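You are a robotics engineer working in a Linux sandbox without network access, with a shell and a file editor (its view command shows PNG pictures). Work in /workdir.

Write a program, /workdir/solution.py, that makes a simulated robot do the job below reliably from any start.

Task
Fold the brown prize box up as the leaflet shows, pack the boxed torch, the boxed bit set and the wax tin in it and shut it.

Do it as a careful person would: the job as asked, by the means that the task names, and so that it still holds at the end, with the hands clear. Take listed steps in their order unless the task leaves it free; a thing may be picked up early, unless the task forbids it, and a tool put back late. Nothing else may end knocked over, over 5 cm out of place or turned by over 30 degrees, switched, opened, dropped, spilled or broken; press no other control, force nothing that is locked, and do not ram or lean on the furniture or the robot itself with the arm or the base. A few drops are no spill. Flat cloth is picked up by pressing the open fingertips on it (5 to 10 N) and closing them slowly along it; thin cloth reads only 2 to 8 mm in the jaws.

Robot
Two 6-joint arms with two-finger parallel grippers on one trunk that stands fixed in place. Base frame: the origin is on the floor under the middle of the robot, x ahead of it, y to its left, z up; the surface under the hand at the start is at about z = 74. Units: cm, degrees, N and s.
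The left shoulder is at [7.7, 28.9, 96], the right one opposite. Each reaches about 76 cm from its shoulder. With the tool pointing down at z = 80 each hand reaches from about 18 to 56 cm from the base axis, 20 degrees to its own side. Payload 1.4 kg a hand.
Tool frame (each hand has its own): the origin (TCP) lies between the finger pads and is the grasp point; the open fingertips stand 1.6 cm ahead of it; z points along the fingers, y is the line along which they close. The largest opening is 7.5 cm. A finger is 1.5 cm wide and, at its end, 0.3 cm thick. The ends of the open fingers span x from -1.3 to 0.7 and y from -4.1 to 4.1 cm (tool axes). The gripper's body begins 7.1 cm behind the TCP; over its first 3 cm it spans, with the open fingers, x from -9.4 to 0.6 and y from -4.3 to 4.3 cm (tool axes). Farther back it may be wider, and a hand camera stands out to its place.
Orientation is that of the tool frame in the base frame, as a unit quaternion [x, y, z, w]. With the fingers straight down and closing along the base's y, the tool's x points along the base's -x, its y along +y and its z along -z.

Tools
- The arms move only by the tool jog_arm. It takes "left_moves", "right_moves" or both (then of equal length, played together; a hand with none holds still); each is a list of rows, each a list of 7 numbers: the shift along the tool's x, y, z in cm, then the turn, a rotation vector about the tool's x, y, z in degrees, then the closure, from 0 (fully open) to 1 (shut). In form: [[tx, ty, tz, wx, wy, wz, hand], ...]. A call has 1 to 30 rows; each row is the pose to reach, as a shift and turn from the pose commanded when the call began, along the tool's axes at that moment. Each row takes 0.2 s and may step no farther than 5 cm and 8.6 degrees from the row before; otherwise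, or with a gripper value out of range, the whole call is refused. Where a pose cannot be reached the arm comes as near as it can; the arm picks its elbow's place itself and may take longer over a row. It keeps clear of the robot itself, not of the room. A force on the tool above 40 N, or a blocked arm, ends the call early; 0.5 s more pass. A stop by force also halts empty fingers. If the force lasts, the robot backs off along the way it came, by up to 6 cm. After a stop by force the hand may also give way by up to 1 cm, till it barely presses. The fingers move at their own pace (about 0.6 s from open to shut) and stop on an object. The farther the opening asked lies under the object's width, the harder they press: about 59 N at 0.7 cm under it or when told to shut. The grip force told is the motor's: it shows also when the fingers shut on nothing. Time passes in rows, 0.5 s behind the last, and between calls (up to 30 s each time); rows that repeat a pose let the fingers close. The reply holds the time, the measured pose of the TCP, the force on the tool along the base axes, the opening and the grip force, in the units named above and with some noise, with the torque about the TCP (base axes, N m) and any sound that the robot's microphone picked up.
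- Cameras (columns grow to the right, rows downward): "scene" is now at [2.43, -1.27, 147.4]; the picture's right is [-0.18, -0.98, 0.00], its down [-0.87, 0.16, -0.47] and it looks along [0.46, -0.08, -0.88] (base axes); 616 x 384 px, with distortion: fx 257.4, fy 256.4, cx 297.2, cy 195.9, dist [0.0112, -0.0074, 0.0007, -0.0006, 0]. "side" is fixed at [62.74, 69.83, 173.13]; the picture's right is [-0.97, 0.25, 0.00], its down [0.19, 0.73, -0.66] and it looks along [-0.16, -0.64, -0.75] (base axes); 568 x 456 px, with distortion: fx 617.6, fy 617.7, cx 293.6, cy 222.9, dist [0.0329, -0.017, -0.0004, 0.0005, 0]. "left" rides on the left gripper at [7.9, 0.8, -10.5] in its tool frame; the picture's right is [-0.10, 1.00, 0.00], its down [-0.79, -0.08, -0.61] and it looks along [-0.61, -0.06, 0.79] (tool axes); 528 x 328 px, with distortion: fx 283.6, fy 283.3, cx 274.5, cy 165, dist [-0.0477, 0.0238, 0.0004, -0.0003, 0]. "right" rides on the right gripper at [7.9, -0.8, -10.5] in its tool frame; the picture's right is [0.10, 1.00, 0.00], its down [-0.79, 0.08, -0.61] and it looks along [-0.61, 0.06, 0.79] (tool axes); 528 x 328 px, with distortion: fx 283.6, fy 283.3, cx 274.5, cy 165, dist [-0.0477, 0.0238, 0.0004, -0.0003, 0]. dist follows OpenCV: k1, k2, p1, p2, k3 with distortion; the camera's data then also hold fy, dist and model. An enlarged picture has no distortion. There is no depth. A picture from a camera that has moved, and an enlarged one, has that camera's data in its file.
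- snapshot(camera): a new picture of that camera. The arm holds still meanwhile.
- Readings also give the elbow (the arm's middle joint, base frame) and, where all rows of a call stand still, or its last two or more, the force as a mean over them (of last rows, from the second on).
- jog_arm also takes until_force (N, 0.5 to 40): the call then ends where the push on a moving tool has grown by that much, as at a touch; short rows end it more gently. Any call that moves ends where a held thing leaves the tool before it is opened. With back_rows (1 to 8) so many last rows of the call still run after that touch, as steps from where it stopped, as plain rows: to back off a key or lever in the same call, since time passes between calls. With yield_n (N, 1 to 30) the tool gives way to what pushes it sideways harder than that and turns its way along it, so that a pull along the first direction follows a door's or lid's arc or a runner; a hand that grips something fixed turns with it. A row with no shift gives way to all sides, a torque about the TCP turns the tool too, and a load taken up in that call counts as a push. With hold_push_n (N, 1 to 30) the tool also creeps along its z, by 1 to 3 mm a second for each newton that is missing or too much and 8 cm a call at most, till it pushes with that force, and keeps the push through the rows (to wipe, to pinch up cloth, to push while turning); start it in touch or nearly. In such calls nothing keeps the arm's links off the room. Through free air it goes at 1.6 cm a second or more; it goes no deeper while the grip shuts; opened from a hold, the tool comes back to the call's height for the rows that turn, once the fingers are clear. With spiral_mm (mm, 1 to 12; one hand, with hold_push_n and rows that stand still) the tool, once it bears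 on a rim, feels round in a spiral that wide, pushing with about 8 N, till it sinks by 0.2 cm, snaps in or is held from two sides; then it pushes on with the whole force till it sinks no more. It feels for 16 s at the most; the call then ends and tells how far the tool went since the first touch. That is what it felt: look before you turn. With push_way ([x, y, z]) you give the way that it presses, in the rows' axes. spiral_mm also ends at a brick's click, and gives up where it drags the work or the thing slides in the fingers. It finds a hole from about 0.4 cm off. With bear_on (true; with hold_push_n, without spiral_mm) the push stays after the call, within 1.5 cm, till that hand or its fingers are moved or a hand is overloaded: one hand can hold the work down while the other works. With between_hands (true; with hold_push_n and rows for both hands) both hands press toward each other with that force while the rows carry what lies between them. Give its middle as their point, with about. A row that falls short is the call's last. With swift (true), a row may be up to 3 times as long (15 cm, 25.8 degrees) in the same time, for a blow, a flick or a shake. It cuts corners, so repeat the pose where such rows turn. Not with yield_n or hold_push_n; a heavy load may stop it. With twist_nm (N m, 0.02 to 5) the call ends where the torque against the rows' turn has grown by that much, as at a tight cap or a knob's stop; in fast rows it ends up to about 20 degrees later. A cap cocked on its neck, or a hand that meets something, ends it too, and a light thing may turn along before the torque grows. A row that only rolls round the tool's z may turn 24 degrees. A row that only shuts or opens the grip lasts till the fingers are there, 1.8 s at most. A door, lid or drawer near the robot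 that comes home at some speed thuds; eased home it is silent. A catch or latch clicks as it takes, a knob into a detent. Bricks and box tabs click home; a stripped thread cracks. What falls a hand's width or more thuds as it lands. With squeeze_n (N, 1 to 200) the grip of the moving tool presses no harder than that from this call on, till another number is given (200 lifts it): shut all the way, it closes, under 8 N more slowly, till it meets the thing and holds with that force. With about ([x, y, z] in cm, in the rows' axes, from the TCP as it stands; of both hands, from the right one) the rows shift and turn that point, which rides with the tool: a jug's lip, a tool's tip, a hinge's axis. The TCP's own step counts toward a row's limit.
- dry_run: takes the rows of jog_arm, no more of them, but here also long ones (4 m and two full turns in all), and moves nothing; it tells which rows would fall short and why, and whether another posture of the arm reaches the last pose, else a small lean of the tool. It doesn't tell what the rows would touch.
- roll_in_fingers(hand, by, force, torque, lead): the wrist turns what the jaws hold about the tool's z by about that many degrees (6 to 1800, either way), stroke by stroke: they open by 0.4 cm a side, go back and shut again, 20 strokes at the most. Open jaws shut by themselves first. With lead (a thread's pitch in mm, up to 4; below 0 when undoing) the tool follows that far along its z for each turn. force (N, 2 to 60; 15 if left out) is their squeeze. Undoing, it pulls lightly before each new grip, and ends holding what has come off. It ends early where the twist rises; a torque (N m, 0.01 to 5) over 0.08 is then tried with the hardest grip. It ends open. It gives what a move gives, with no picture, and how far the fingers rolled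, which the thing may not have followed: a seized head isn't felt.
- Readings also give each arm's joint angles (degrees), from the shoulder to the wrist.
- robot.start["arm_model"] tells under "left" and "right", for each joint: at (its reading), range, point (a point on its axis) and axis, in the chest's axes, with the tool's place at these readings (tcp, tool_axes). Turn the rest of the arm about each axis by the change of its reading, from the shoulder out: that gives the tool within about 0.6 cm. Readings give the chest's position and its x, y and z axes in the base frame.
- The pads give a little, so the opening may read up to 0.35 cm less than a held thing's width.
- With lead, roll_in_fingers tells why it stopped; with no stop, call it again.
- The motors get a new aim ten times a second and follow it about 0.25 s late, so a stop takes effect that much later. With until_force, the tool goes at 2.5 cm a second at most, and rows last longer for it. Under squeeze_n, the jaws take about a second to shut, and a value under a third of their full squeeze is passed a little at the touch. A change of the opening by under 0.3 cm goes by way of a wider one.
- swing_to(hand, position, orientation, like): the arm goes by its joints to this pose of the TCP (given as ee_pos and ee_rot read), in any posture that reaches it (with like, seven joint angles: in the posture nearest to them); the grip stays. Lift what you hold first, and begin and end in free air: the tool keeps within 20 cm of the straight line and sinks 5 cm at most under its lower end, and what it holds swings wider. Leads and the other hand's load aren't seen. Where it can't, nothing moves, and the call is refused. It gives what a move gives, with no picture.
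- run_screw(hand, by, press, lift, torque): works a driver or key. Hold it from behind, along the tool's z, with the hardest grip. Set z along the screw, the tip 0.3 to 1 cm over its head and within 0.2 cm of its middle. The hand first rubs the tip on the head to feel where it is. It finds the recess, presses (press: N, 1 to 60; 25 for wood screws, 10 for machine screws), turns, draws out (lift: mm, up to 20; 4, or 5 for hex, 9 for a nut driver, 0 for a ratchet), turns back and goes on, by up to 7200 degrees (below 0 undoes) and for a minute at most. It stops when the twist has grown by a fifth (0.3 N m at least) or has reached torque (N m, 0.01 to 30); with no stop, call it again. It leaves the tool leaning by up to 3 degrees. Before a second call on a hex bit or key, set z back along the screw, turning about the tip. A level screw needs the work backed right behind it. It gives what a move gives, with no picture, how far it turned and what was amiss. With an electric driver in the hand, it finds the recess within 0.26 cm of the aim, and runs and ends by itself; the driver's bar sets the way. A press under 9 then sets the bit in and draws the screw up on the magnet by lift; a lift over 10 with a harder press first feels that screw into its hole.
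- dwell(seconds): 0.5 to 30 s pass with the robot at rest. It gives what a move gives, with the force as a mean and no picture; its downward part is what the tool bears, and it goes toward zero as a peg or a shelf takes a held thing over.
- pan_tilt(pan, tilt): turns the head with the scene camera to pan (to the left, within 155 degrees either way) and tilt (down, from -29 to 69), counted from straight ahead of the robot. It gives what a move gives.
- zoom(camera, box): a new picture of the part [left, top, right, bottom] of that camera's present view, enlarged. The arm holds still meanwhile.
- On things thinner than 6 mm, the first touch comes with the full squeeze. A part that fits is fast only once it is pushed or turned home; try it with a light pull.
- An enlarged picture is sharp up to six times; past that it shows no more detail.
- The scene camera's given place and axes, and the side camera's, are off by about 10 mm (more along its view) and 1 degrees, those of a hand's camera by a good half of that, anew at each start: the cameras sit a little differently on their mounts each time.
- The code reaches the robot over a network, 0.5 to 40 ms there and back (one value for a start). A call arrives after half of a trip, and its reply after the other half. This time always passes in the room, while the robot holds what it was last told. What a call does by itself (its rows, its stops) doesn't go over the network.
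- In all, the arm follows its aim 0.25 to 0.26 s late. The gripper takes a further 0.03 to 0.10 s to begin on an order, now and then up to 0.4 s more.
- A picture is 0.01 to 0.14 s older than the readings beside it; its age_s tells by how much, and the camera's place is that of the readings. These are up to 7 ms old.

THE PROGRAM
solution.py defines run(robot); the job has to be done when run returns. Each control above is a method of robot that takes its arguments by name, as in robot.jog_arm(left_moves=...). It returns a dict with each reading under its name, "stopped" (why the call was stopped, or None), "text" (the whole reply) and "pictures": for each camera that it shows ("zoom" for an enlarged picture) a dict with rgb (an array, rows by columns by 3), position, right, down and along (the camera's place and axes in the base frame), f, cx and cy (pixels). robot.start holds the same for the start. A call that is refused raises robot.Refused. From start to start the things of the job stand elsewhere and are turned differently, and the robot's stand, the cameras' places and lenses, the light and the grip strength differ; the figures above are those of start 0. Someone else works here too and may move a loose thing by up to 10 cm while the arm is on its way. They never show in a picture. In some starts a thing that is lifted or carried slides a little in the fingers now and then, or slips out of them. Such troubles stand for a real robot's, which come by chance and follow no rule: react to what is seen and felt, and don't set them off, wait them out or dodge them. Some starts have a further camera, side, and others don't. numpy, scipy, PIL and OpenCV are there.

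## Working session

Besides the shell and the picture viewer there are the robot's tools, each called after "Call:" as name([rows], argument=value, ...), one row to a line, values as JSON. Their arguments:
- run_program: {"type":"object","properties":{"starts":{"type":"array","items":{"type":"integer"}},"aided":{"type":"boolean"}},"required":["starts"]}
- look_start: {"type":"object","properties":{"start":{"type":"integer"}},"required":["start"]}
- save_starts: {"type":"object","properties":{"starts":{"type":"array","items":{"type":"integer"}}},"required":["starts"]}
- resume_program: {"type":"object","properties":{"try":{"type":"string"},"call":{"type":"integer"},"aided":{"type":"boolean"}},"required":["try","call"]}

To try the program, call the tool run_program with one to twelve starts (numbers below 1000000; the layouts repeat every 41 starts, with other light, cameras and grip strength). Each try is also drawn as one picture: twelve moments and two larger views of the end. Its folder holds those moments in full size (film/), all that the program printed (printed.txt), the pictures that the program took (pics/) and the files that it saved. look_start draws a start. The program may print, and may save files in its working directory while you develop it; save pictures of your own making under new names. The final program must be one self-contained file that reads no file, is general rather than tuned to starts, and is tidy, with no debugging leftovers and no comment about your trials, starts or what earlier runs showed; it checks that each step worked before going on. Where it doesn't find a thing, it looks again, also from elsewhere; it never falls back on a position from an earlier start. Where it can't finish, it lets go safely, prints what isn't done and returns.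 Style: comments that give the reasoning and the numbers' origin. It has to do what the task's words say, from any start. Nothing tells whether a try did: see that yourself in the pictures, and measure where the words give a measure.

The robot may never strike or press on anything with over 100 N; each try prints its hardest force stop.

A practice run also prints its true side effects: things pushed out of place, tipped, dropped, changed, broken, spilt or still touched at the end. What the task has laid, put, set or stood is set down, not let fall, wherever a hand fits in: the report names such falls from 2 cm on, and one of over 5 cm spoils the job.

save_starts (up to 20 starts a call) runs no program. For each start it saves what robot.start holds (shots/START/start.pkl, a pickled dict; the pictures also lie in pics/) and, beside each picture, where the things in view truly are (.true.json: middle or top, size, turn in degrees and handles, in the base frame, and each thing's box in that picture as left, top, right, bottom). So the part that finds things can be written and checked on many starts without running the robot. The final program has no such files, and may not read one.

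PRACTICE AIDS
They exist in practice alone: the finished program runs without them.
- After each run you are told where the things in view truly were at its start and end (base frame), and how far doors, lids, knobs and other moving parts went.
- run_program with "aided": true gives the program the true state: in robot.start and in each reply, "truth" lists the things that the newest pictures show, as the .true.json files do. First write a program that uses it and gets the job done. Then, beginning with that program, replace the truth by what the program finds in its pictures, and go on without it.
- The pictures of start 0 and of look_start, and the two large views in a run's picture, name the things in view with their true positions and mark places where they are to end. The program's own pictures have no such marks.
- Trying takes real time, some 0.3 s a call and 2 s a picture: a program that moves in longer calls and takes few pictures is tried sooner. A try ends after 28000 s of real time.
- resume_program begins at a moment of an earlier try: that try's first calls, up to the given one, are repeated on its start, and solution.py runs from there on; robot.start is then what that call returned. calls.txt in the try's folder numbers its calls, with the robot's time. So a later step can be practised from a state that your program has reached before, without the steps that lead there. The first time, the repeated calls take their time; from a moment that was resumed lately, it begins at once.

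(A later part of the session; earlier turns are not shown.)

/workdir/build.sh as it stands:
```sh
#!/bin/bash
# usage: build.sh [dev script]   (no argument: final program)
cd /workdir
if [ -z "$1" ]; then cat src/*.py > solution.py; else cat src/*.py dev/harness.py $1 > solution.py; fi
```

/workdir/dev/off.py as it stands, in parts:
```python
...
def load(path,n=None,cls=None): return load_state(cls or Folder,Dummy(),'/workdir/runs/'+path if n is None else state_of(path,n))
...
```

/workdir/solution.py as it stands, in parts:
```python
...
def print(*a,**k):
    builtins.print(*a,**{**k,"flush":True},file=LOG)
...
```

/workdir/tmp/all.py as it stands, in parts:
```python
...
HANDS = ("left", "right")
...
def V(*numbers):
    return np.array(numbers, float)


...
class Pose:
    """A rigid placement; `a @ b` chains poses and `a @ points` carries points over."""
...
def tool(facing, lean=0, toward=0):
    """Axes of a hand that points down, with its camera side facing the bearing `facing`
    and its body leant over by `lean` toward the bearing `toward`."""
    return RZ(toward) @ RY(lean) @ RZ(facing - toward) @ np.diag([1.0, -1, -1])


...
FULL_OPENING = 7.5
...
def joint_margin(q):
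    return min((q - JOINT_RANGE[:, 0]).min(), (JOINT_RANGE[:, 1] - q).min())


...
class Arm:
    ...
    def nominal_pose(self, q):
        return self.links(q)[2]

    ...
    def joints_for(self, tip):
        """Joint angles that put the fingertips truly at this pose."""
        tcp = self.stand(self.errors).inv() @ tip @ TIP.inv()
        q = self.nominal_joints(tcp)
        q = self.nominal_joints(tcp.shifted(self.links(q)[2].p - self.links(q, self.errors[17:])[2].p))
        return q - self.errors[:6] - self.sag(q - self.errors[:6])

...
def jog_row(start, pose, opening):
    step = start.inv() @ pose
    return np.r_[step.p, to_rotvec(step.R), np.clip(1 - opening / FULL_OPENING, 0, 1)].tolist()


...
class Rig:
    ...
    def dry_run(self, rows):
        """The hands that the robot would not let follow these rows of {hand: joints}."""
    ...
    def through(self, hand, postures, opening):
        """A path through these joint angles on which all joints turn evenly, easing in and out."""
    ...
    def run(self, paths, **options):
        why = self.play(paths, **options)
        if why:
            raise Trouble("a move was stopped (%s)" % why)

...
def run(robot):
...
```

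```bash
cd /workdir && for s in 16 7 1 2; do echo "--- $s"; cut -c1-400 runs/068_start$s/log.txt | head -40; done
```

```text
--- 16
cal left 189/0.5 199/0.8 194/0.5 163/0.5 175/0.5 91/1.0 176/1.7 156/0.6 82/0.8 123/0.5 137/1.0 134/0.7 [ 0.3  0.   1.1  5.1 -0.3 -4.5  0.8 -0.  -0.5]
fit0 
   => [36 54s] (39.1,-12.1,3.3)  T (39.1,-12.1,3.3)  
cal right 148/0.7 113/0.3 113/0.7 94/0.4 135/0.3 99/0.3 132/0.3 69/0.3 135/0.4 79/0.7 133/0.5 106/0.5 [ 1.7  0.2  1.   1.  -2.7 -1.3  0.1 -0.3 -0.2]
fit0 
   => [64 103s] (39.1,-12.1,3.3)  T (39.1,-12.1,3.4)  
room [57.38  8.62 74.  ] -4.690809285609362 [ 22.   -12.09  74.  ] 0.3091907143906383 -47 27.10135270545467
#64 move to (36.5,-10.0,0.0)  <1.00 l[-4  3]z[0 0] r[  0 -19]z[0 0]>  fit0 
   => [73 119s] (36.9,-10.0,1.6)  T (36.9,-10.1,1.4)  
#73 lift near side  <0.82 r[-9  0]z[-1  0]>  | sq:0/6.5 9:19/6.4 | sq:5/6.5 14:32/6.1 | sq:13/6.3 14:42/5.8 fit0 
   => [99 168s] (36.8,-10.1,1.5) ns=18 T (36.9,-10.1,1.4)  
--- 7
cal left 177/1.2 118/9.2 78/19.0 142/1.4 103/1.3 138/0.4 152/1.1 138/1.0 182/1.2 114/1.0 68/2.2 126/0.8 [ 0.9  1.1  0.3  3.4 -1.2  1.4  2.2 -0.9 -0.4]
fit0 
   => [37 58s] (44.6,-8.0,3.1)  T (44.6,-8.0,3.1)  
cal right 142/1.0 87/0.5 96/0.7 135/1.0 85/0.7 153/0.9 64/5.7 54/2.6 62/1.1 65/0.7 84/12.6 70/2.0 [ 0.2 -1.1  1.4 -6.1  0.3 -0.7 -0.9 -0.8  0.3]
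fit0 
   => [64 100s] (44.6,-8.0,3.1)  T (44.6,-8.0,3.2)  
room [64.03 12.1  74.  ] 3.134920897477936 [29.1  -8.04 74.  ] 0.13492089747793612 -47 25.051885008690444
#64 move to (42.5,-10.0,4.0)  <1.00 l[-4  3]z[0 0] r[  0 -19]z[0 0]>  fit0 
   => [73 118s] (43.0,-9.8,3.7)  T (43.0,-9.8,3.6)  
#73 lift near side  <0.80 r[-9  0]z[-1  0]>  | sq:0/6.8 9:19/6.3 | sq:5/6.7 14:33/6.4 | sq:13/6.4 14:41/5.5 fit0 
   => [99 166s] (42.9,-9.8,3.7) ns=18 T (43.0,-9.8,3.5)  
--- 1
cal left 154/2.2 66/1.8 141/1.2 220/0.7 101/0.8 55/15.0 97/3.1 120/12.4 70/0.7 135/1.2 111/0.9 150/1.4 [-0.2  2.  -0.4 -8.4 -0.2 -3.2 -5.4  1.1  0.4]
fit0 
   => [36 55s] (48.6,-4.0,-12.5)  T (48.6,-4.0,-12.5)  
cal right 124/0.5 124/0.4 86/0.3 134/0.3 97/0.2 74/0.6 136/0.4 101/0.6 106/0.5 167/0.2 75/0.7 154/0.3 [-1.1 -0.1  0.8 -0.8  0.7 -1.  -2.4  1.2 -0.3]
fit0 
   => [63 99s] (48.6,-4.0,-12.5)  T (48.6,-4.0,-12.5)  
room [67.89 19.27 74.  ] -2.4964169618894143 [31.1  -3.85 74.  ] -0.4964169618894143 -47 34.91660831968022
#63 move to (44.0,-10.0,4.0)  <0.94 l[-5  3]z[-1  3] r[  0 -19]z[0 0]>  fit0 
   => [72 118s] (45.4,-9.5,-2.6)  T (45.4,-9.5,-2.4)  
#72 lift near side  <0.78 r[-9  0]z[-1  0]>  | sq:0/6.7 9:20/6.5 | sq:5/6.5 14:33/6.2 | sq:13/6.4 14:42/5.9 fit0 
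   => [98 166s] (45.3,-9.6,-2.5) ns=19 T (45.4,-9.6,-2.6)  
--- 2
cal left 121/0.5 128/0.5 181/0.4 183/0.4 141/0.5 148/0.8 104/0.6 93/0.4 117/0.3 142/0.4 76/0.2 109/0.6 [ 0.7  0.7  1.  -0.9 -1.8 -2.4 -0.7  0.6 -0.2]
fit0 
   => [37 56s] (36.1,-6.6,3.3)  T (36.1,-6.6,3.3)  
cal right 135/0.3 95/0.4 120/0.2 156/0.5 94/0.3 99/0.2 114/0.4 51/0.3 79/0.3 118/0.4 [ 0.6  0.5  1.2 -1.9 -1.   0.2 -0.8  0.7 -0.1]
fit0 
   => [64 102s] (36.1,-6.5,3.3)  T (36.1,-6.5,3.4)  
room [52.02 10.32 74.  ] -0.6964376753554217 [18.2  -6.59 74.  ] 0.30356232464457833 -47 28.22467453572301
#64 move to (32.0,-10.0,0.0)  <1.00 l[-4  3]z[0 0] r[  0 -19]z[0 0]> gain2.0 fit0 
   => [74 117s] (33.2,-9.2,0.9)  T (33.3,-9.2,0.8)  
#74 lift near side  <0.82 r[-9  0]z[-1  0]>  | sq:0/6.7 9:19/6.5 | sq:5/6.7 14:34/6.4 | sq:14/6.4 14:44/6.0 fit0 
   => [100 166s] (33.0,-9.2,1.2) ns=20 T (33.1,-9.2,1.0)  
#100 bend near side  <0.34 l[-10   0]z[-1  5]>    >>[117] left hand out of reach, approached as far as the arm can: row 3 (row 3: the arm would meet the robot's body; short by 1.5 cm and 0.0 degrees)
TROUBLE Trouble a move was stopped (out of reach)
[118]  l[-10.3   0.1   1.8]e[0.1 0.  0. ]o6.3F[0 0 0] (33.6,-9.9,0.8) 
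  >>[119] left hand out of reach, approached as far as the arm can: row 1 (row 1: the arm would meet the robot's body; short by 0.8 cm and 1.0 degrees)
fit0 
   => [124 181s] (33.0,-9.2,1.2)  T (33.1,-9.2,1.0)  
#124 bend near side  TROUBLE NoRoom no hand can get there
[372]  (33.6,-9.9,0.8) 
fit0 
   => [374 181s] (33.0,-9.2,1.2)  T (33.1,-9.2,1.0)  
<0.13 r[-10   2]z[-2  0]> #790 move to (35.0,-11.5,0.0)  <0.91 l[5 3]z[-2  2] r[  4 -15]z[0 0]> gain0.4 fit0 
   => [799 221s] (35.3,-11.5,-0.5)  T (35.3,-11.5,-0.6)  
#799 bend near side  <0.26 r[-10   2]z[-3 -3]>  0.21:73e0.0,0.1 0.19:133e0.4,0.1 fit0 
   => [810 248s] (35.4,-11.4,-1.0) ns=77 T (35.4,-11.4,-1.0)  
```

```bash
cd /workdir && cat src/40_rig.py src/60_plan.py
```

```text
# ------------------------------------------------------------------ moving

# Balls (x, y, z, radius) about the fingertips that cover a hand, measured on pictures:
# first both fingers, then camera, stalk, motor, plug and the plate that carries the fingers.
FINGER = [(0, -0.4, 0.4), (0, -1.5, 0.55), (-1.3, -1.5, 0.55), (0, -3, 0.6), (-1.4, -3, 0.6), (-2.8, -3, 0.6),
          (-0.3, -5, 0.9), (-2.5, -5, 0.8), (-4.8, -5, 0.7), (-0.6, -7.3, 1.3), (-4, -7.3, 1.2), (-8.3, -7.4, 1.2)]
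FINGER_BALLS = 2 * len(FINGER)
HAND_BALLS = np.array(
    [(x, side * (radius - 0.25), z, radius) for side in (-1, 1) for x, z, radius in FINGER]
    + [(7.9, 0, -12.4, 2.1), (4.5, 0, -13, 1.0), (1.5, 0, -13.5, 1.0), (-4.4, 0, -12.5, 3.2), (-4.4, 0, -16, 3.2),
       (-8.3, 0, -12.3, 2.2)] + [(x, y, -9.5, 1.7) for x in (-0.6, -4.4, -8.2) for y in (-3.1, 0, 3.1)])
ARM_GAP = 2.0       # the robot, reckoning without the calibration, refuses to bring its arms nearer
ROW_LIMIT = V(4.9, 8.5)


def arm_balls(arm, q, opening):
    """Balls that cover hand, wrist and forearm."""
    joints, axis, tcp = arm.links(q + arm.errors[:6])
    hand = HAND_BALLS[:, :3].copy()
    hand[:FINGER_BALLS, 1] += np.sign(hand[:FINGER_BALLS, 1]) * opening / 2
    centres = [(tcp @ TIP) @ hand, [joints[3], joints[3] + 4.5 * axis, joints[3] + 7 * axis],
               np.linspace(joints[2], joints[1], 7)]
    return np.c_[arm.stand(arm.errors) @ np.vstack(centres), np.r_[HAND_BALLS[:, 3], 3.4, 3.4, 4.8, [3.8] * 7]]


def stop(pose, opening=None, force=(0, 0, 0), at=None):
    """A place on a path: fingertip pose, opening, and the force to exert at the point `at`."""
    arm = np.zeros(3) if at is None else at - pose.p
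    return pose, opening, np.r_[force, np.cross(arm, force)]


def jog_row(start, pose, opening):
    step = start.inv() @ pose
    return np.r_[step.p, to_rotvec(step.R), np.clip(1 - opening / FULL_OPENING, 0, 1)].tolist()


def in_step(paths):
    """The hands' paths row by row, the shorter one drawn out so that they end together."""
    count = max(len(path) for path in paths.values())
    return [{hand: path[k * len(path) // count] for hand, path in paths.items()} for k in range(count)]


class Rig:
    """The robot, moved and seen in true coordinates."""

    def __init__(self, robot):
        self.robot = robot
        self.arms = {hand: Arm(hand, robot.start) for hand in HANDS}
        self.lenses = {name: View(picture, camera_pose(picture)) for name, picture in robot.start["pictures"].items()}
        self.head_fix = Pose()          # from the head camera's given pose to its true one
        self.clicked = False

    def take(self, reply):
        for arm in self.arms.values():
            arm.read(reply)
        self.clicked |= bool(re.search(r"heard: .*click", reply["text"]))

    def in_small_steps(self, rows):
        steps = [{hand: (self.arms[hand].commanded, None) for hand in rows[0]}]
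        for row in rows:
            last = steps[-1]
            parts = int(np.max([last[hand][0].gap(row[hand][0]) / ROW_LIMIT for hand in row])) + 1
            steps += [{hand: (last[hand][0].toward(pose, share), opening) for hand, (pose, opening) in row.items()}
                      for share in np.arange(1, parts + 1) / parts]
        return steps[1:]

    def play(self, paths, carrying=False, **options):
        """Run joint paths {hand: [(joints, opening, push), ...]} together, a row each. Returns why
        the robot stopped or fell short, or None."""
        if min(joint_margin(q) for path in paths.values() for q, *_ in path) < 1.0:
            raise Trouble("a pose is out of reach")
        rows = [{hand: (self.arms[hand].lead(q, push), opening) for hand, (q, opening, push) in aims.items()}
                for aims in in_step(paths)]
        # Card that only passes between the fingers, or the jolt with which a meant push begins,
        # is no reason to give a stroke up.
        harmless = [] if carrying else ["left the tool"] * 4
        harmless += ["passed its limit"] * any(push.any() for path in paths.values() for *_, push in path)
        while rows:
            rows, moves = self.in_small_steps(rows), {}
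            for hand in rows[0]:
                arm = self.arms[hand]
                moves[hand + "_moves"] = [jog_row(arm.commanded, *row[hand]) for row in rows[:30]]
                arm.commanded, arm.asked_opening = rows[:30][-1][hand]
            reply = self.robot.jog_arm(**moves, **options)
            self.take(reply)
            why = reply["stopped"] or ("out of reach" if "out of reach" in reply["text"] else None)
            if not why:
                rows = rows[30:]
            elif excuse := next((words for words in harmless if words in why), None):
                harmless.remove(excuse)
                still = {hand: (arm.commanded, arm.asked_opening) for hand, arm in self.arms.items()}
                rows = [{**still, **row} for row in rows[int(re.search(r"\d+", why + " 1")[0]) - 1:] or rows[-1:]]
                for arm in self.arms.values():          # a stop ends the push of both hands
                    arm.commanded, arm.lost = arm.read_pose, True
            else:
                for hand in HANDS if reply["stopped"] else paths:
                    self.arms[hand].resync()
                return why
        return None

    def dry_run(self, rows):
        """The hands that the robot would not let follow these rows of {hand: joints}."""
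        moves = {}
        for hand in rows[0]:
            arm = self.arms[hand]
            moves[hand + "_moves"] = [jog_row(arm.commanded, arm.nominal_pose(row[hand]), 4) for row in rows]
        text = self.robot.dry_run(**moves)["text"]
        return [hand for hand in HANDS if hand + " hand would fall short" in text]

    def line(self, hand, stops, speed=10):
        """A joint path along straight lines through fingertip poses, at `speed` cm/s.
        Bare poses will do as stops."""
        arm = self.arms[hand]
        here, opening, push, path = arm.target, arm.asked_opening, arm.push, []
        for place in stops:
            there, wanted, load = stop(place) if isinstance(place, Pose) else place
            wanted = opening if wanted is None else wanted
            distance, angle = here.gap(there)
            distance = max(distance, abs(wanted - opening) / 2)
            rows = int(max(distance / min(0.2 * speed, 3), angle / min(6, 1.5 * speed),
                           abs(load - push)[:3].max() / 3.6)) + 1
            for share in np.arange(1, rows + 1) / rows:
                path.append((arm.joints_for(here.toward(there, share)), opening + share * (wanted - opening),
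                             push + share * (load - push)))
            here, opening, push = there, wanted, load
        return path

    def through(self, hand, postures, opening):
        """A path through these joint angles on which all joints turn evenly, easing in and out."""
        arm, path = self.arms[hand], []
        for start, end in zip([arm.aim] + postures, postures):
            poses = [arm.nominal_pose(q) for q in np.linspace(start, end, 5)]
            distance, angle = np.max([a.gap(b) for a, b in zip(poses, poses[1:])], 0) * 4
            rows = int(max(distance / 4.2, angle / 7.2)) + 1
            for share in np.minimum((np.arange(rows + 1) + 0.4) / rows, 1):
                path.append((start + share * (end - start), opening, np.zeros(6)))
        return path

    def arc(self, hand, there, opening=None):
        arm = self.arms[hand]
        return self.through(hand, [arm.joints_for(there)], arm.asked_opening if opening is None else opening)

    def run(self, paths, **options):
        why = self.play(paths, **options)
        if why:
            raise Trouble("a move was stopped (%s)" % why)

    def go(self, hand, *stops, speed=10, **options):
        self.run({hand: self.line(hand, stops, speed)}, **options)

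    def realign(self, hand):
        """A stop shifts the pose that the robot counts rows from by an untold amount.
        A move to a pose given outright makes it known again."""
        arm = self.arms[hand]
        if arm.lost:
            with suppress(self.robot.Refused):
                self.take(self.robot.swing_to(hand=hand, position=arm.commanded.p.tolist(),
                                              orientation=Rotation.from_matrix(arm.commanded.R).as_quat().tolist()))
                arm.trim, arm.lost = np.zeros(6), False

    def wait(self, seconds):
        self.take(self.robot.dwell(seconds=seconds))

    def settle(self, *hands, tolerance=0.1):
        """Trim the command until the hands, in free air, are where they should be."""
        for _ in range(3):
            off = [self.arms[hand] for hand in hands
                   if self.arms[hand].tip.gap(self.arms[hand].target)[0] > tolerance]
            if not off:
                return
            for arm in off:
                miss = arm.aim - arm.link_angles
                overshot = (miss * arm.heading < 0) & (abs(miss) > 0.12)
                arm.heading = np.where(overshot, np.sign(miss), arm.heading)
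                arm.trim = np.clip(arm.trim + np.where(overshot, 0, miss), -1, 1)
            self.play({arm.name: [(arm.aim, arm.asked_opening, arm.push)] for arm in off})

    def hand_view(self, hand):
        arm = self.arms[hand]
        picture = self.robot.snapshot(camera=hand)["pictures"][hand]
        return View(picture, arm.true_camera(arm.link_angles, arm.errors))

    def head_view(self, points=None, margin=3):
        """The head camera's whole picture, or the part with these points and a margin, enlarged."""
        if points is None:
            picture = self.robot.snapshot(camera="scene")["pictures"]["scene"]
            self.lenses["scene"] = View(picture, camera_pose(picture))
        else:
            lens = self.lenses["scene"]
            pose, size = self.head_fix @ lens.pose, V(*lens.rgb.shape[1::-1])
            uv = lens.project(points, pose)
            extent = np.ptp(uv, axis=0) + 2 * margin * lens.focal / (pose.inv() @ points)[:, 2].mean()
            half = size / 2 * np.clip((extent / size).max(), 1 / 6, 1)
            centre = np.clip((uv.min(0) + uv.max(0)) / 2, half, size - half)
            picture = self.robot.zoom(camera="scene", box=np.r_[centre - half, centre + half].tolist())["pictures"]["zoom"]
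        return View(picture, self.head_fix @ camera_pose(picture))


# ------------------------------------------------------------------ choosing how to reach

HOLD_FORCE = V(0, 0, -16)         # a crease resists with 3 to 5 N; this pins the box against that
TABLE_FRICTION = 0.7
SINK = 0.35             # a pressing hand aims this much too low, so that it has landed before it pushes
FLOOR_SPOTS = np.array([(x, y, CARD) for x in (-4.5, 0, 4.5) for y in (-4, 3)])


def finger_edges(opening):
    """Points on the outer edges of both fingers, about the fingertips."""
    back = np.arange(0, 7.7, 0.1)
    thick = opening / 2 + np.interp(back, (0, 3, 7.7), (0.15, 0.75, 2.4))
    return np.vstack([np.c_[x, side * thick, -back] for x in (0.55 + 0 * back, -0.55 - back) for side in (-1, 1)])


def lifted(pose):
    """A pose raised so that the lower corner of the fingertips comes where their middle was."""
    return pose.shifted(V(0, 0, 0.55 * abs(pose.R[2, 0])))


def up(place, height):
    return stop(place[0].shifted(V(0, 0, height)), place[1])


def apart(a, b):
    """The least distance between two sets of balls."""
    return (cdist(a[:, :3], b[:, :3]) - a[:, 3:] - b[:, 3]).min()


def elbow_room(gap):
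    """The score for arms that come this near each other."""
    return np.where(gap > ARM_GAP, (gap - ARM_GAP) / 3, -np.inf)


class NoRoom(Trouble):
    """The arms can't do a step where the box now lies."""


class Stroke:
    """One way for a hand to do something: its stops, the box's state at each, and a rating.
    The other hand is at work beside it for the first `shared` stops."""

    def __init__(self, hand, stops, cards, cost=0.0, detail=None, shared=None):
        self.hand, self.stops, self.cards, self.cost, self.detail = hand, stops, cards, cost, detail
        self.shared = shared or len(stops)
        self.score, self.balls, self.joints, self.touched = 1 - cost, None, [], ()

    def add_cost(self, extra):
        self.cost, self.score = self.cost + extra, self.score - extra


def allowed(strokes, touched):
    """Let the fingers touch these things in these strokes."""
    for stroke in strokes:
        stroke.touched = touched
    return strokes


class Planner(Rig):
    """Chooses strokes that the arms can do, and ways to them."""

    def __init__(self, robot):
        super().__init__(robot)
        self.items, self._card = [], None
        self.leaflet, self.table_edge, self.wall, self.clutter = None, None, None, None
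        self.chance = np.random.default_rng(0)
        self.variety = 0.0          # chance costs make a further try at a step differ from the last

    @property
    def card(self):
        """The state that the box is taken to be in. What is packed goes along with it."""
        return self._card

    @card.setter
    def card(self, card):
        for item in self.items:
            if item.packed:
                item.pose = card.pose @ self._card.pose.inv() @ item.pose
        self._card = card

    def room_gap(self, balls):
        """The least distance of these balls to the robot's mounting plate, to the leaflet, which leans
        back by about 25 degrees, to the right-hand limit, and to low things left of the items."""
        (x, y, z), local = balls[:, :3].T, self.leaflet.inv() @ balls[:, :3]
        plate = np.hypot(np.maximum(x - 11.5, 0), np.maximum(z - 97, 0))
        leaflet = np.maximum(0.4 * local[:, 2] - local[:, 0], local[:, 1])
        clutter = np.maximum(self.clutter - y, z - TABLE - 4)
        return (np.min([plate, leaflet, y - self.wall, clutter], 0) - balls[:, 3]).min()

    def vary(self, strokes):
        for stroke, extra in zip(strokes, self.chance.uniform(0, self.variety, len(strokes))):
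            stroke.add_cost(extra)

    def gaps(self, balls, card, touched=()):
        """From each ball to the nearest panel or item, other than those named."""
        gaps = card.distance(balls[:, :3], [name for name in PANELS if name not in touched])
        for item in self.items:
            if item.name not in touched:
                gaps = np.minimum(gaps, item.distance(balls[:, :3]))
        return gaps - balls[:, 3]

    def rate(self, stroke):
        """Score a stroke: 1 less its cost if it has room everywhere. Only the fingers may come
        near the things that it names as touched."""
        arm, count = self.arms[stroke.hand], len(stroke.stops)
        stroke.score, joints, score, swept = -np.inf, [], 1.0, []
        for pose, _, push in stroke.stops:
            q = arm.joints_for(pose)
            score = min(score, (min(joint_margin(q), joint_margin(q + arm.strain(q, push))) - 2) / 6)
            if score < 0:
                return
            joints.append(q)
        wrist = np.array(joints)[:, 3:]
        for k in np.unique(np.r_[1, stroke.shared - 1, np.linspace(0, count - 1, 7).astype(int),
                                 wrist.argmin(0), wrist.argmax(0)]):
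            q, card = joints[k], stroke.cards[k]
            balls = arm_balls(arm, q, stroke.stops[k][1])
            body = balls[FINGER_BALLS:]
            score = min(score, self.gaps(balls, card, stroke.touched).min() / 0.6, self.gaps(body, card).min() / 1.2,
                        (body[:, 2] - body[:, 3] - TABLE - 2).min() / 1.2, self.room_gap(balls) / 1.5)
            if score < 0:
                return
            if k < stroke.shared:
                swept.append(balls)
                stroke.joints.append(q + arm.strain(q, stroke.stops[k][2]))
        stroke.score, stroke.balls = score - stroke.cost, np.unique(np.vstack(swept), axis=0)

    def attitudes(self, hand, place):
        """Hand axes worth trying at a place, each with a small cost for leaning."""
        arm = self.arms[hand]
        bearing = atan2(*(arm.foot - place)[1::-1])
        leans = [(0, 0), *product((18, 36, 50), (-80, -40, 0, 40, 80))]
        for (lean, toward), facing in product(leans, range(-100, 101, 25)):
            R = RZ(bearing) @ tool(facing, lean, toward)
            if joint_margin(arm.joints_for(Pose(place, R))) > 4:
                yield R, lean / 300

    def holds(self, hand, cards, spots, force=HOLD_FORCE):
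        """Ways to press shut fingers on one of these spots while the box goes through these states."""
        strokes = []
        for spot in spots:
            places = [card.pose @ spot - V(0, 0, SINK) for card in cards]
            drag = TABLE_FRICTION * unit(places[-1] - places[0])
            for R, cost in self.attitudes(hand, places[0] + V(0, 0, 6)):
                stops = [stop(lifted(Pose(place, R)), 0, force - force[2] * drag * (k > 0))
                         for k, place in enumerate(places)]
                strokes.append(Stroke(hand, [up(stops[0], 6), *stops, up(stops[-1], 6)],
                                      [cards[0], *cards, cards[0]], cost))
        touched = [name for name in PANELS if cards[0].distance(cards[0].pose @ spots, [name]).min() < 0.6]
        return allowed(strokes, touched)

    def refused(self, *strokes):
        """Those of these strokes, done one after the other, that the robot's own collision check would stop."""
        aims, rows = {stroke.hand: self.arms[stroke.hand].aim for stroke in strokes}, []
        for stroke in strokes:
            for q in [*np.linspace(aims[stroke.hand], stroke.joints[0], 4)[1:-1], *stroke.joints[:13]]:
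                aims[stroke.hand] = q
                rows.append(dict(aims))
        stopped = self.dry_run(rows)
        return [stroke for stroke in strokes if stroke.hand in stopped]

    def best_alone(self, strokes):
        """The stroke with the best score. Rating only lowers a score, so few need to be rated."""
        self.vary(strokes)
        while strokes and (stroke := max(strokes, key=lambda stroke: stroke.score)).score > -np.inf:
            if stroke.balls is None:
                self.rate(stroke)
            elif self.refused(stroke):
                stroke.score = -np.inf
            else:
                self.noted((stroke.score, stroke))
                return stroke
        raise NoRoom("no hand can get there")

    def best_pair(self, strokes, holds):
        """The stroke and hold with the best score that have room beside each other."""
        self.vary(strokes + holds)
        standing = np.array([arm_balls(arm := self.arms[hold.hand], arm.joints_for(hold.stops[1][0]), 0) for hold in holds])
        hands = np.array([hold.hand for hold in holds])
        room = np.full((len(strokes), len(holds)), np.inf)
        while room.size:
            scores = np.minimum(np.add.outer(*([way.score for way in ways] for ways in (strokes, holds))) - 1, room)
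            row, column = np.unravel_index(scores.argmax(), scores.shape)
            stroke, hold = strokes[row], holds[column]
            if scores.max() == -np.inf:
                break
            if stroke.balls is None:
                self.rate(stroke)
            elif room[row, column] == np.inf:
                mates = standing[hands != stroke.hand, FINGER_BALLS - 3:]
                gaps = cdist(mates[..., :3].reshape(-1, 3), stroke.balls[:, :3]) - stroke.balls[:, 3]
                room[row] = -np.inf
                room[row, hands != stroke.hand] = elbow_room((gaps.min(1).reshape(mates.shape[:2]) - mates[..., 3]).min(1))
            elif hold.balls is None:
                self.rate(hold)
            elif (exact := elbow_room(apart(stroke.balls, hold.balls))) < scores.max():
                room[row, column] = exact
            elif refused := self.refused(hold, stroke):
                refused[0].score = -np.inf
            else:
                self.noted((scores.max(), stroke, hold))
                return stroke, hold
        raise NoRoom("the hands have no room to work together")

    def pin(self, *holds):
        self.run({hold.hand: self.line(hold.hand, [up(hold.stops[1], 1.2), up(hold.stops[1], 0), up(hold.stops[1], 0),
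                                                   hold.stops[1]], 8) for hold in holds})

    def unpin(self, *holds):
        self.run({hold.hand: self.line(hold.hand, [up(hold.stops[-2], 0), hold.stops[-1]]) for hold in holds})

    def route(self, hand, place, mate_joints):
        """A path through free air to a stop, round whatever is in the way."""
        arm = self.arms[hand]
        opening = max(place[1], arm.asked_opening)
        mate = arm_balls(self.arms[other(hand)], mate_joints, FULL_OPENING)

        def room(q):
            balls = arm_balls(arm, q, opening)
            return min(self.gaps(balls, self.card).min(), (balls[:, 2] - balls[:, 3]).min() - TABLE - 4,
                       self.room_gap(balls), apart(balls, mate) - ARM_GAP + 1, joint_margin(q))

        start, end = arm.aim, arm.joints_for(place[0])
        needed = min(2.0, room(start) - 0.3, room(end) - 0.3)
        chance, vias = np.random.default_rng(0), []
        for attempt in range(300):
            path = self.through(hand, vias + [end], place[1])
            if all(room(q) > needed - attempt / 150 for q, *_ in path):
                return path
            shares = sorted(chance.uniform(0, 1, 1 + attempt % 2))
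            pull = chance.uniform(0.1, min(1, 0.3 + attempt / 20), 6)
            vias = [(1 - pull) * (start + share * (end - start)) + pull * arm.parked for share in shares]
        raise Trouble("there is no free way for the %s hand" % hand)

    def travel(self, places):
        """Bring hands to their stops, together if they keep clear of each other that way."""
        joints, paths = {hand: arm.q for hand, arm in self.arms.items()}, {}
        for hand, place in places.items():
            paths[hand] = self.route(hand, place, joints[other(hand)])
            joints[hand] = paths[hand][-1][0]
        if len(paths) == 2 and all(apart(*(arm_balls(self.arms[hand], *aims[hand][:2]) for hand in HANDS)) > ARM_GAP + 1
                                   for aims in in_step(paths)):
            return self.run(paths)
        for hand, path in paths.items():
            self.run({hand: path})

    def rest(self, *hands):
        self.travel({hand: stop(arm.tip_at(arm.parked), arm.asked_opening) for hand, arm in self.arms.items()
                     if hand in hands and abs(arm.aim - arm.parked).max() > 3})
        for hand in hands:
            self.realign(hand)
```

```bash
cd /workdir && sed -n '115,128p' runs/068_start2/calls.txt | cut -c1-260; ls runs/068_start2 | head -20; cat dev/mot0.py | head -70; cat src/20_arm.py
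```

```text
115 172.8 s jog_arm
116 172.8 s zoom
117 174.0 s jog_arm
118 174.0 s zoom
119 174.7 s jog_arm
120 176.4 s jog_arm
121 180.4 s jog_arm
122 181.1 s swing_to
123 181.1 s zoom
124 182.0 s snapshot
125 183.4 s dry_run
126 183.6 s dry_run
127 183.8 s dry_run
128 183.9 s dry_run
calls.txt
film
film.png
index.pkl
log.txt
peek_0118.png
peek_0372.png
pics
printed.txt
solution.py
states.pkl
view_0003.pkl
view_0005.pkl
view_0006.pkl
view_0007.pkl
view_0009.pkl
view_0011.pkl
view_0013.pkl
view_0015.pkl
view_0017.pkl
import pickle
SIDE={'left':1,'right':-1}
class Rig:
    def __init__(s,robot):
        s.robot=robot; s.r=robot.start; s.log=[]
        s.cmd={h:s.read(h) for h in SIDE}; s.grip={h:1-s.r[h+'_opening']/7.5 for h in SIDE}
    def read(s,h): return V(*s.r[h+'_ee_pos']),Rot.from_quat(s.r[h+'_ee_rot']).as_matrix()
    def rec(s,kind,r,**k):
        s.log.append(dict(kind=kind,cmd=dict(s.cmd),r=r,**k)); return r
    def swing(s,h,p,R):
        s.r=s.robot.swing_to(hand=h,position=list(map(float,p)),orientation=Rot.from_matrix(R).as_quat().tolist())
        s.cmd[h]=(V(*p),R); s.rec('swing',s.r,h=h)
    def play(s,paths,**opt):
        n=max(map(len,paths.values()))
        paths={h:p+[p[-1]]*(n-len(p)) for h,p in paths.items()}
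        for h,path in paths.items():
            for p,R,g in path:
                q=ik(SIDE[h],p,R); assert margin(q)>0,(h,p,q)
        for i in range(0,n,30):
            a={}
            for h,path in paths.items():
                p0,R0=s.cmd[h]
                a[h+'_moves']=[[*(R0.T@(p-p0)),*rotvec(R0.T@R),g] for p,R,g in path[i:i+30]]
            s.r=s.robot.jog_arm(**a,**opt)
            for h,path in paths.items():
                e=path[i:i+30][-1]; s.cmd[h]=e[:2]; s.grip[h]=e[2]
            if s.r['stopped']:
                print('STOP',s.r['stopped'])
                for h in SIDE: s.cmd[h]=s.read(h)
            s.rec('go',s.r,h=list(paths)[0])
            for l in s.r['text'].split('\n'):
                if not l.startswith(('time','left_','right_','chest','head pan','left joints allow','right joints allow','stops so far','stopped in')): print('  >>',l)
            if s.r['stopped']: break
    def line(s,h,p,R=None,g=None,v=3,w=8,frm=None):
        p0,R0,g0=frm or (*s.cmd[h],s.grip[h]); p=V(*p)
        R=R0 if R is None else R; g=g0 if g is None else g
        rv=rotvec(R@R0.T); n=int(max(np.linalg.norm(p-p0)/v,np.linalg.norm(rv)/w))+1
        return [(p0+(p-p0)*k/n,from_rotvec(rv*k/n)@R0,g0+(g-g0)*k/n) for k in range(1,n+1)]
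    def jline(s,h,p,R,g=None):
        q0=ik(SIDE[h],*s.cmd[h]);q1=ik(SIDE[h],V(*p),R); g=s.grip[h] if g is None else g
        for n in range(1,200):
            P=[fk(SIDE[h],q0+(q1-q0)*k/n) for k in range(n+1)]
            if all(np.linalg.norm(a[0]-b[0])<4 and np.linalg.norm(rotvec(a[1]@b[1].T))<8 for a,b in zip(P,P[1:])): break
        return [(*x,g) for x in P[1:]]
    def go(s,h,*a,**k): s.play({h:s.line(h,*a,**k)})
    def snap(s,cam): return s.rec('snap',s.robot.snapshot(camera=cam),cam=cam)
    def zoomat(s,cam,P,w,c=None):
        c=c or s.robot.start['pictures'][cam]; d=np.array(P)-c['position']; z=d@c['along']; w=w*c['f']/z
        u=c['cx']+c['f']*d@c['right']/z; v=c['cy']+c['f']*d@c['down']/z
        H,W=c['rgb'].shape[:2]
        return s.rec('zoom',s.robot.zoom(camera=cam,box=[u-w/2,v-w/2*H/W,u+w/2,v+w/2*H/W]),cam=cam)
def true_frame(truth):
    T={t['name']:t for t in truth}; b=T['brown prize box']
    return V(*b['centre'][:2],74.0),RZ(b['yaw']-180)
def angles(r):
    return ' '.join(f"{t['name'][16:].replace('right ','R').replace('left ','L').replace(' ','')}={t['now']:.0f}" for t in r.get('truth',[]) if 'now' in t and abs(t['now'])>0.5)+' box '+' '.join(f"{t['centre']} {t['yaw']} {t['tilt']}" for t in r.get('truth',[]) if t['name']=='brown prize box')
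def tool(yaw,lean=0,toward=0):
    """camera side of the tool faces `yaw`; its body leans by `lean` toward the direction `toward`"""
    return RZ(toward)@RY(lean)@RZ(yaw+180-toward)@DOWN

# ------------------------------------------------------------------ the arms
# Link lengths and joint ranges are those of robot.start["arm_model"]. Joints are counted
# here as: base turn, shoulder, elbow, wrist pitch, wrist yaw, roll.

UPPER_ARM, FOREARM, WRIST_LINK = 26.4, V(24.5, 0, 6.0), 7.4
WRIST_TO_TCP = V(4.4, 0, 16.63)
FOREARM_BEND = atan2(FOREARM[2], FOREARM[0])
TOOL_AXES = np.array([[0, 0, 1.0], [0, 1, 0], [-1, 0, 0]])
# The elbow is kept 8 degrees short of straight, where the arm has no defined posture.
JOINT_RANGE = np.array([[-140, 140], [-88, 118], [FOREARM_BEND + 8, 175], [-88, 88], [-88, 88], [-118, 118]])
# All planning is for the point between the fingertips: 1.6 cm ahead, less what they give.
TIP = Pose((0, 0, 1.45))
FULL_OPENING = 7.5
# Friction leaves each joint this far behind its command, and gear play leaves each link
# this far behind its reading (degrees, measured in free air).
LAG = V(0.2, 0.8, 0.5, 0.5, 0.55, 0.45)
PLAY = V(0.16, 0.05, 0.02, 0.03, 0.05, 0.04)
# Torque per degree that a joint is held off its command (N m, from pressing on the table).
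STIFFNESS = np.radians([80, 80, 80, 10, 10, 10])
# Spread of what the calibration finds: joint zeros, shift and tilt of the arm's foot,
# shift and turn of the camera on the hand, and errors of the two long links.
ARM_SPREAD = np.r_[1, 1, 1, 4, 3, 3, 2, 1, 0.5, 0.5, 1.5, [0.5] * 3, [0.4] * 3, 0.15, 0.15]


def joint_margin(q):
    return min((q - JOINT_RANGE[:, 0]).min(), (JOINT_RANGE[:, 1] - q).min())


def in_range(q):
    return np.clip(q, JOINT_RANGE[:, 0] + 2, JOINT_RANGE[:, 1] - 2)


class Arm:
    """One arm's kinematics, both as the robot reckons them and as they truly are."""

    lost = False            # a stop has left the commanded pose uncertain

    def __init__(self, name, reply):
        self.name = name
        self.side = 1 if name == "left" else -1
        self.foot = V(6, 30 * self.side, 96)
        self.parked = V(self.side * 17, -20, 112, 70, 0, 0)       # out of the head camera's way
        self.errors = np.zeros(len(ARM_SPREAD))
        self.heading = np.zeros(6)          # the way each joint last moved, -1 to 1
        self.read(reply)
        self.resync()
        self.asked_opening = self.opening
        self.mount = self.read_pose.inv() @ camera_pose(reply["pictures"][name])

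    def read(self, reply):
        turn = Rotation.from_quat(reply[self.name + "_ee_rot"]).as_matrix()
        self.read_pose = Pose(reply[self.name + "_ee_pos"], turn)
        self.q = self.nominal_joints(self.read_pose)
        self.opening = reply[self.name + "_opening"]
        self.force = V(*reply[self.name + "_force"])

    def resync(self):
        """After a stop the robot takes the measured pose as the commanded one."""
        self.commanded, self.aim, self.lost = self.read_pose, self.q.copy(), True
        self.trim, self.push = np.zeros(6), np.zeros(6)

    def links(self, q, stretch=(0, 0)):
        """Shoulder, elbow, wrist joint and wrist centre, the wrist's yaw axis, and the TCP."""
        R = RZ(q[0])
        shoulder = self.foot + 2 * R[:, 0]
        R = R @ RY(q[1])
        elbow = shoulder + (UPPER_ARM + stretch[0]) * R[:, 2]
        R = R @ RY(q[2] - 90)
        wrist = elbow + R @ FOREARM + stretch[1] * R[:, 0]
        R = R @ RY(q[3])
        centre, axis = wrist + WRIST_LINK * R[:, 0], R[:, 2]
        R = R @ RZ(q[4]) @ RX(q[5]) @ TOOL_AXES
        return np.array([shoulder, elbow, wrist, centre]), axis, Pose(centre + R @ WRIST_TO_TCP, R)

    def nominal_pose(self, q):
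        return self.links(q)[2]

    def nominal_joints(self, tcp):
        w = tcp @ -WRIST_TO_TCP - self.foot
        turn = atan2(w[1], w[0])
        M = RZ(-turn) @ tcp.R @ TOOL_AXES.T
        pitch = atan2(-M[2, 0], M[0, 0])
        out = np.hypot(w[0], w[1]) - 2 - WRIST_LINK * cos(pitch)
        up = w[2] + WRIST_LINK * sin(pitch)
        fore = np.linalg.norm(FOREARM)
        bend = np.degrees(np.arccos(np.clip(
            (out ** 2 + up ** 2 - UPPER_ARM ** 2 - fore ** 2) / (2 * UPPER_ARM * fore), -1, 1)))
        shoulder = atan2(out, up) - atan2(fore * sin(bend), UPPER_ARM + fore * cos(bend))
        elbow = bend + FOREARM_BEND
        return V(turn, shoulder, elbow, pitch - shoulder - elbow + 90,
                 atan2(M[1, 0], np.hypot(M[1, 1], M[1, 2])), atan2(-M[1, 2], M[1, 1]))

    def stand(self, errors):
        """From the frame in which the robot reckons this arm to the true one."""
        tilt = from_rotvec(V(errors[9], errors[10], 0))
        return Pose(self.foot + errors[6:9] - tilt @ self.foot, tilt)

    @staticmethod
    def sag(q):
        """How far the hand's weight bends the joints beyond their readings (fitted to pictures)."""
        pitch = q[1] + q[2] + q[3] - 90
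        on_pitch = cos(pitch) * (0.95 + 0.53 * cos(q[4])) + 0.08 * sin(pitch)      # N m
        on_yaw = -0.53 * sin(pitch) * sin(q[4])
        return V(0, 0, -0.008 * (q[2] - 85), 0.28 * on_pitch + 0.17 * np.tanh(10 * on_pitch),
                 0.12 * np.tanh(10 * on_yaw), 0)

    def true_tcp(self, q, errors):
        return self.stand(errors) @ self.links(q + errors[:6] + self.sag(q), errors[17:])[2]

    def true_camera(self, q, errors):
        return self.true_tcp(q, errors) @ self.mount.nudged(errors[11:17])

    def tip_at(self, q):
        return self.true_tcp(q, self.errors) @ TIP

    def joints_for(self, tip):
        """Joint angles that put the fingertips truly at this pose."""
        tcp = self.stand(self.errors).inv() @ tip @ TIP.inv()
        q = self.nominal_joints(tcp)
        q = self.nominal_joints(tcp.shifted(self.links(q)[2].p - self.links(q, self.errors[17:])[2].p))
        return q - self.errors[:6] - self.sag(q - self.errors[:6])

    @property
    def link_angles(self):
        return self.q - PLAY * self.heading

    @property
    def tip(self):
        return self.tip_at(self.link_angles)

    @property
    def target(self):
        return self.tip_at(self.aim)

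    def levers(self, q):
        """Joint torques (N m) per unit of force (N) and of torque (N cm) at the fingertips."""
        joints, yaw_axis, tcp = self.links(q + self.errors[:6])
        across = RZ(q[0])[:, 1]
        axes = np.array([V(0, 0, 1), across, across, across, yaw_axis, tcp.R[:, 2]])
        origins = np.vstack([self.foot, joints, joints[3]])
        return np.c_[np.cross(axes, tcp @ TIP.p - origins), axes] / 100

    @property
    def felt(self):
        """The force that the fingertips exert, from how far the joints are held off their command.
        The soft wrist tells its sideways part to about half a newton."""
        held_off = self.nominal_joints(self.commanded) - self.q
        return np.linalg.lstsq(self.levers(self.q)[:, :3] / (STIFFNESS * LAG)[:, None], held_off / LAG, rcond=None)[0]

    def strain(self, q, push):
        """How far the command must lie beyond q for this push. It is kept within 12 cm and
        19 degrees, since much more makes the robot take the arm for blocked."""
        if not push.any():
            return push
        strain = self.levers(q) @ push / STIFFNESS
        return strain / max(1, *(self.nominal_pose(q).gap(self.nominal_pose(q + strain)) / V(12, 19)))

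    def lead(self, q, push):
        """Take q as the next aim and return the pose to command for it, with friction allowed
        for and so that the fingertips exert `push` (force and torque) there."""
        self.heading = np.clip(self.heading + (q - self.aim) / 0.1, -1, 1)
        self.aim, self.push = q, push
        return self.nominal_pose(q + (LAG + PLAY) * self.heading + self.trim + self.strain(q, push))
```

```bash
cd /workdir && cat > dev/e4.py <<'EOF'
class Dev(Job): pass
def script(robot):
    job=Dev(robot)
    job.run({hand: job.through(hand, [arm.parked], FULL_OPENING) for hand, arm in job.arms.items()})
    rng=np.random.default_rng(0); out=[]
    for k in range(900):
        hand=HANDS[k%2]; arm=job.arms[hand]
        while True:
            p=V(rng.uniform(16,30),rng.uniform(-32,12),rng.uniform(74,80))
            q=arm.joints_for(Pose(p,tool(rng.uniform(-180,180),rng.uniform(0,50),rng.uniform(-180,180))))
            if joint_margin(q)>3: break
        op=rng.choice([0,7.5])
        t=robot.dry_run(**{hand+'_moves':[jog_row(arm.commanded,arm.nominal_pose(q),op)]})['text']
        out.append((hand,q,op,t))
    pickle.dump(out,open('dry.pkl','wb'))
EOF
./build.sh dev/e4.py
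```

```text
(no output)
```

Call:
run_program(starts=[2], aided=true)

```text
start 2: the program ran to its end; ended at 11 s after 901 calls; force stops 0; side effects: none; picture: runs/069_start2/film.png
truly, at the start (base frame, cm): brown prize box middle [36.6, -7.3, 74.1], turned -177.0 degrees; boxed torch middle [52.9, 19.3, 75.3], turned 51.0 degrees; brown prize box inside top [36.6, -7.4, 74.3], turned -177.0 degrees; boxed bit set middle [33.6, 14.9, 75.0], turned 17.0 degrees; wax tin middle [23.4, 13.2, 75.0], turned -109.0 degrees; brown prize box right side middle [25.9, -7.8, 74.1], turned to 0.0 degrees (shut 90.0, open 0.0); brown prize box right front ear middle [25.4, 2.0, 74.1], turned to -0.0 degrees (shut 90.0, open 0.0); brown prize box front wall middle [36.1, 2.5, 74.1], turned to -0.0 degrees (shut 90.0, open 0.0); brown prize box wall top middle [36.0, 4.8, 74.1], turned to 0.0 degrees (shut 90.0, open 0.0); brown prize box right back ear middle [26.5, -17.5, 74.1], turned to 0.0 degrees (shut 90.0, open 0.0); steel ball middle [32.3, 32.0, 75.9], turned -90.0 degrees; brown prize box inner wall middle [35.9, 7.2, 74.1], turned to 0.0 degrees (shut 90.0, open 0.0); teal cell middle [36.5, 33.8, 75.7], turned -90.0 degrees; brown prize box back wall middle [37.2, -17.0, 74.1], turned to -0.0 degrees (shut 90.0, open 0.0); steel ball middle [32.3, 36.0, 75.9], turned -90.0 degrees; steel ball middle [32.3, 40.0, 75.9], turned -90.0 degrees
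truly, at the end (base frame, cm): brown prize box middle [36.6, -7.3, 74.1], turned -177.0 degrees; boxed torch middle [52.9, 19.3, 75.3], turned 51.0 degrees; brown prize box inside top [36.6, -7.4, 74.3], turned -177.0 degrees; boxed bit set middle [33.6, 14.9, 75.0], turned 17.0 degrees; wax tin middle [23.4, 13.2, 75.0], turned -109.0 degrees; steel ball middle [32.3, 36.0, 75.9], turned -90.0 degrees; steel ball middle [32.3, 40.0, 75.9], turned -90.0 degrees; steel ball middle [32.3, 32.0, 75.9], turned -90.0 degrees; thumb nut middle [25.2, 39.5, 74.6], turned -90.0 degrees; steel ball middle [32.3, 44.0, 75.9], turned -90.0 degrees; teal cell middle [36.5, 33.8, 75.7], turned -90.0 degrees; thumb nut middle [25.2, 45.5, 74.6], turned -90.0 degrees; teal cell middle [36.5, 42.2, 75.7], turned -90.0 degrees; brown prize box right lid wing middle [27.9, -27.0, 74.1], turned to 0.0 degrees (shut 90.0, open 0.0); control board middle [41.4, 38.0, 76.8], turned -90.0 degrees; brown prize box lid flap middle [38.1, -34.9, 74.1], turned to 0.0 degrees (shut 90.0, open 0.0)
truly, parts that move: brown prize box right side turns from 90 (shut) to 0 (open) degrees: 0 at the start, 0 to 0 on the way, 0 at the end; brown prize box right front ear turns from 90 (shut) to 0 (open) degrees: -0 at the start, -0 to -0 on the way, -0 at the end; brown prize box front wall turns from 90 (shut) to 0 (open) degrees: -0 at the start, -0 to -0 on the way, -0 at the end; brown prize box wall top turns from 90 (shut) to 0 (open) degrees: 0 at the start, 0 to 0 on the way, 0 at the end; brown prize box right back ear turns from 90 (shut) to 0 (open) degrees: 0 at the start, 0 to 0 on the way, 0 at the end; brown prize box inner wall turns from 90 (shut) to 0 (open) degrees: 0 at the start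, 0 to 0 on the way, 0 at the end; brown prize box back wall turns from 90 (shut) to 0 (open) degrees: -0 at the start, -0 to -0 on the way, -0 at the end; brown prize box right lid wing turns from 90 (shut) to 0 (open) degrees: 0 at the start, 0 to 0 on the way, 0 at the end
end call 901 t 2.8 cpu 3
```

```bash
cd /workdir && cat dev/off.py && cat > tmp/dr.py <<'EOF'
import pickle,re,collections,sys
sys.path.insert(0,'/workdir')
from solution import *
import builtins; print=builtins.print
D=pickle.load(open('runs/069_start2/dry.pkl','rb'))
c=collections.Counter(re.sub(r'[-\d.]+','#',t)[:230] for h,q,o,t in D)
for k,v in c.most_common(8): print(v,k)
EOF
python tmp/dr.py
```

```text
import sys,runpy,pickle,glob,json
src=''.join(open(f).read() for f in sorted(glob.glob('/workdir/src/*.py')))+open('/workdir/dev/harness.py').read()
exec(compile(src,'/workdir/tmp/all.py','exec')); open('/workdir/tmp/all.py','w').write(src)
class Dummy:
    def __init__(s): s._r=s; s.truth={}
def load(path,n=None,cls=None): return load_state(cls or Folder,Dummy(),'/workdir/runs/'+path if n is None else state_of(path,n))
def trace(run,calls,hand):
    S=pickle.load(open(glob.glob(f'/workdir/runs/{run:03d}_*/states.pkl')[0],'rb'))
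    for n in calls:
        if n not in S: continue
        j=load_state(Folder,Dummy(),S[n]); a=j.arms[hand]; B=j.card.pose.inv(); t=B@a.tip; g=B@a.target
        c=true_card(S[n]['truth'].values()); d=B@j.fix@c.pose
        print(n,'f-',t@V(0,-a.opening/2,0),'f+',t@V(0,a.opening/2,0),'err',t.p-g.p,to_rotvec(t.R@g.R.T).round(1),'o %.2f/%.2f'%(a.opening,a.asked_opening),'F',(B.R@a.felt).round(0),'box',d.p[:2])
from PIL import Image
def pic(f):
    d=json.load(open(f[:-4]+'.json')); d['rgb']=np.array(Image.open(f).convert('RGB')); return d
def save(ims,cols=2,scale=1,out='/workdir/tmp/m.png'):
    ims=[cv2.resize(i,None,fx=scale,fy=scale,interpolation=cv2.INTER_AREA) for i in ims]; h=max(i.shape[0] for i in ims); w=max(i.shape[1] for i in ims)
    M=np.zeros((h*((len(ims)-1)//cols+1),w*cols,3),np.uint8)
    for k,i in enumerate(ims): M[k//cols*h:k//cols*h+i.shape[0],k%cols*w:k%cols*w+i.shape[1]]=i if i.ndim==3 else i[...,None]
    cv2.imwrite(out,M[...,::-1])
def dots(im,uv,c):
    for u in uv:
        if abs(u).max()<3000: cv2.circle(im,(int(u[0]*8),int(u[1]*8)),8,c,-1,cv2.LINE_AA,3)
380 every row is in reach
128 left hand would fall short: row # (row #: the arm would meet the robot's body; short by # cm and # degrees; no clear posture reaches the last pose from here)
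118 right hand would fall short: row # (row #: the arm would meet the robot's body; short by # cm and # degrees; no clear posture reaches the last pose from here)
112 left hand would fall short: row # (row #: the arm would meet the robot's body; short by # cm and # degrees; no clear posture reaches the last pose from here; it does with the tool turned by [#, #, #] degrees about the base axes)
93 right hand would fall short: row # (row #: the arm would meet the robot's body; short by # cm and # degrees; no clear posture reaches the last pose from here; it does with the tool turned by [#, #, #] degrees about the base axes)
22 left hand would fall short: row # (row #: joint # at its end (# is at the shoulder); short by # cm and # degrees; no clear posture reaches the last pose from here)
12 right hand would fall short: row # (row #: joint # at its end (# is at the shoulder); short by # cm and # degrees; no clear posture reaches the last pose from here)
10 left hand would fall short: row # (row #: joint # at its end (# is at the shoulder); short by # cm and # degrees; no clear posture reaches the last pose from here; it does with the tool turned by [#, #, #] degrees about the base a
```

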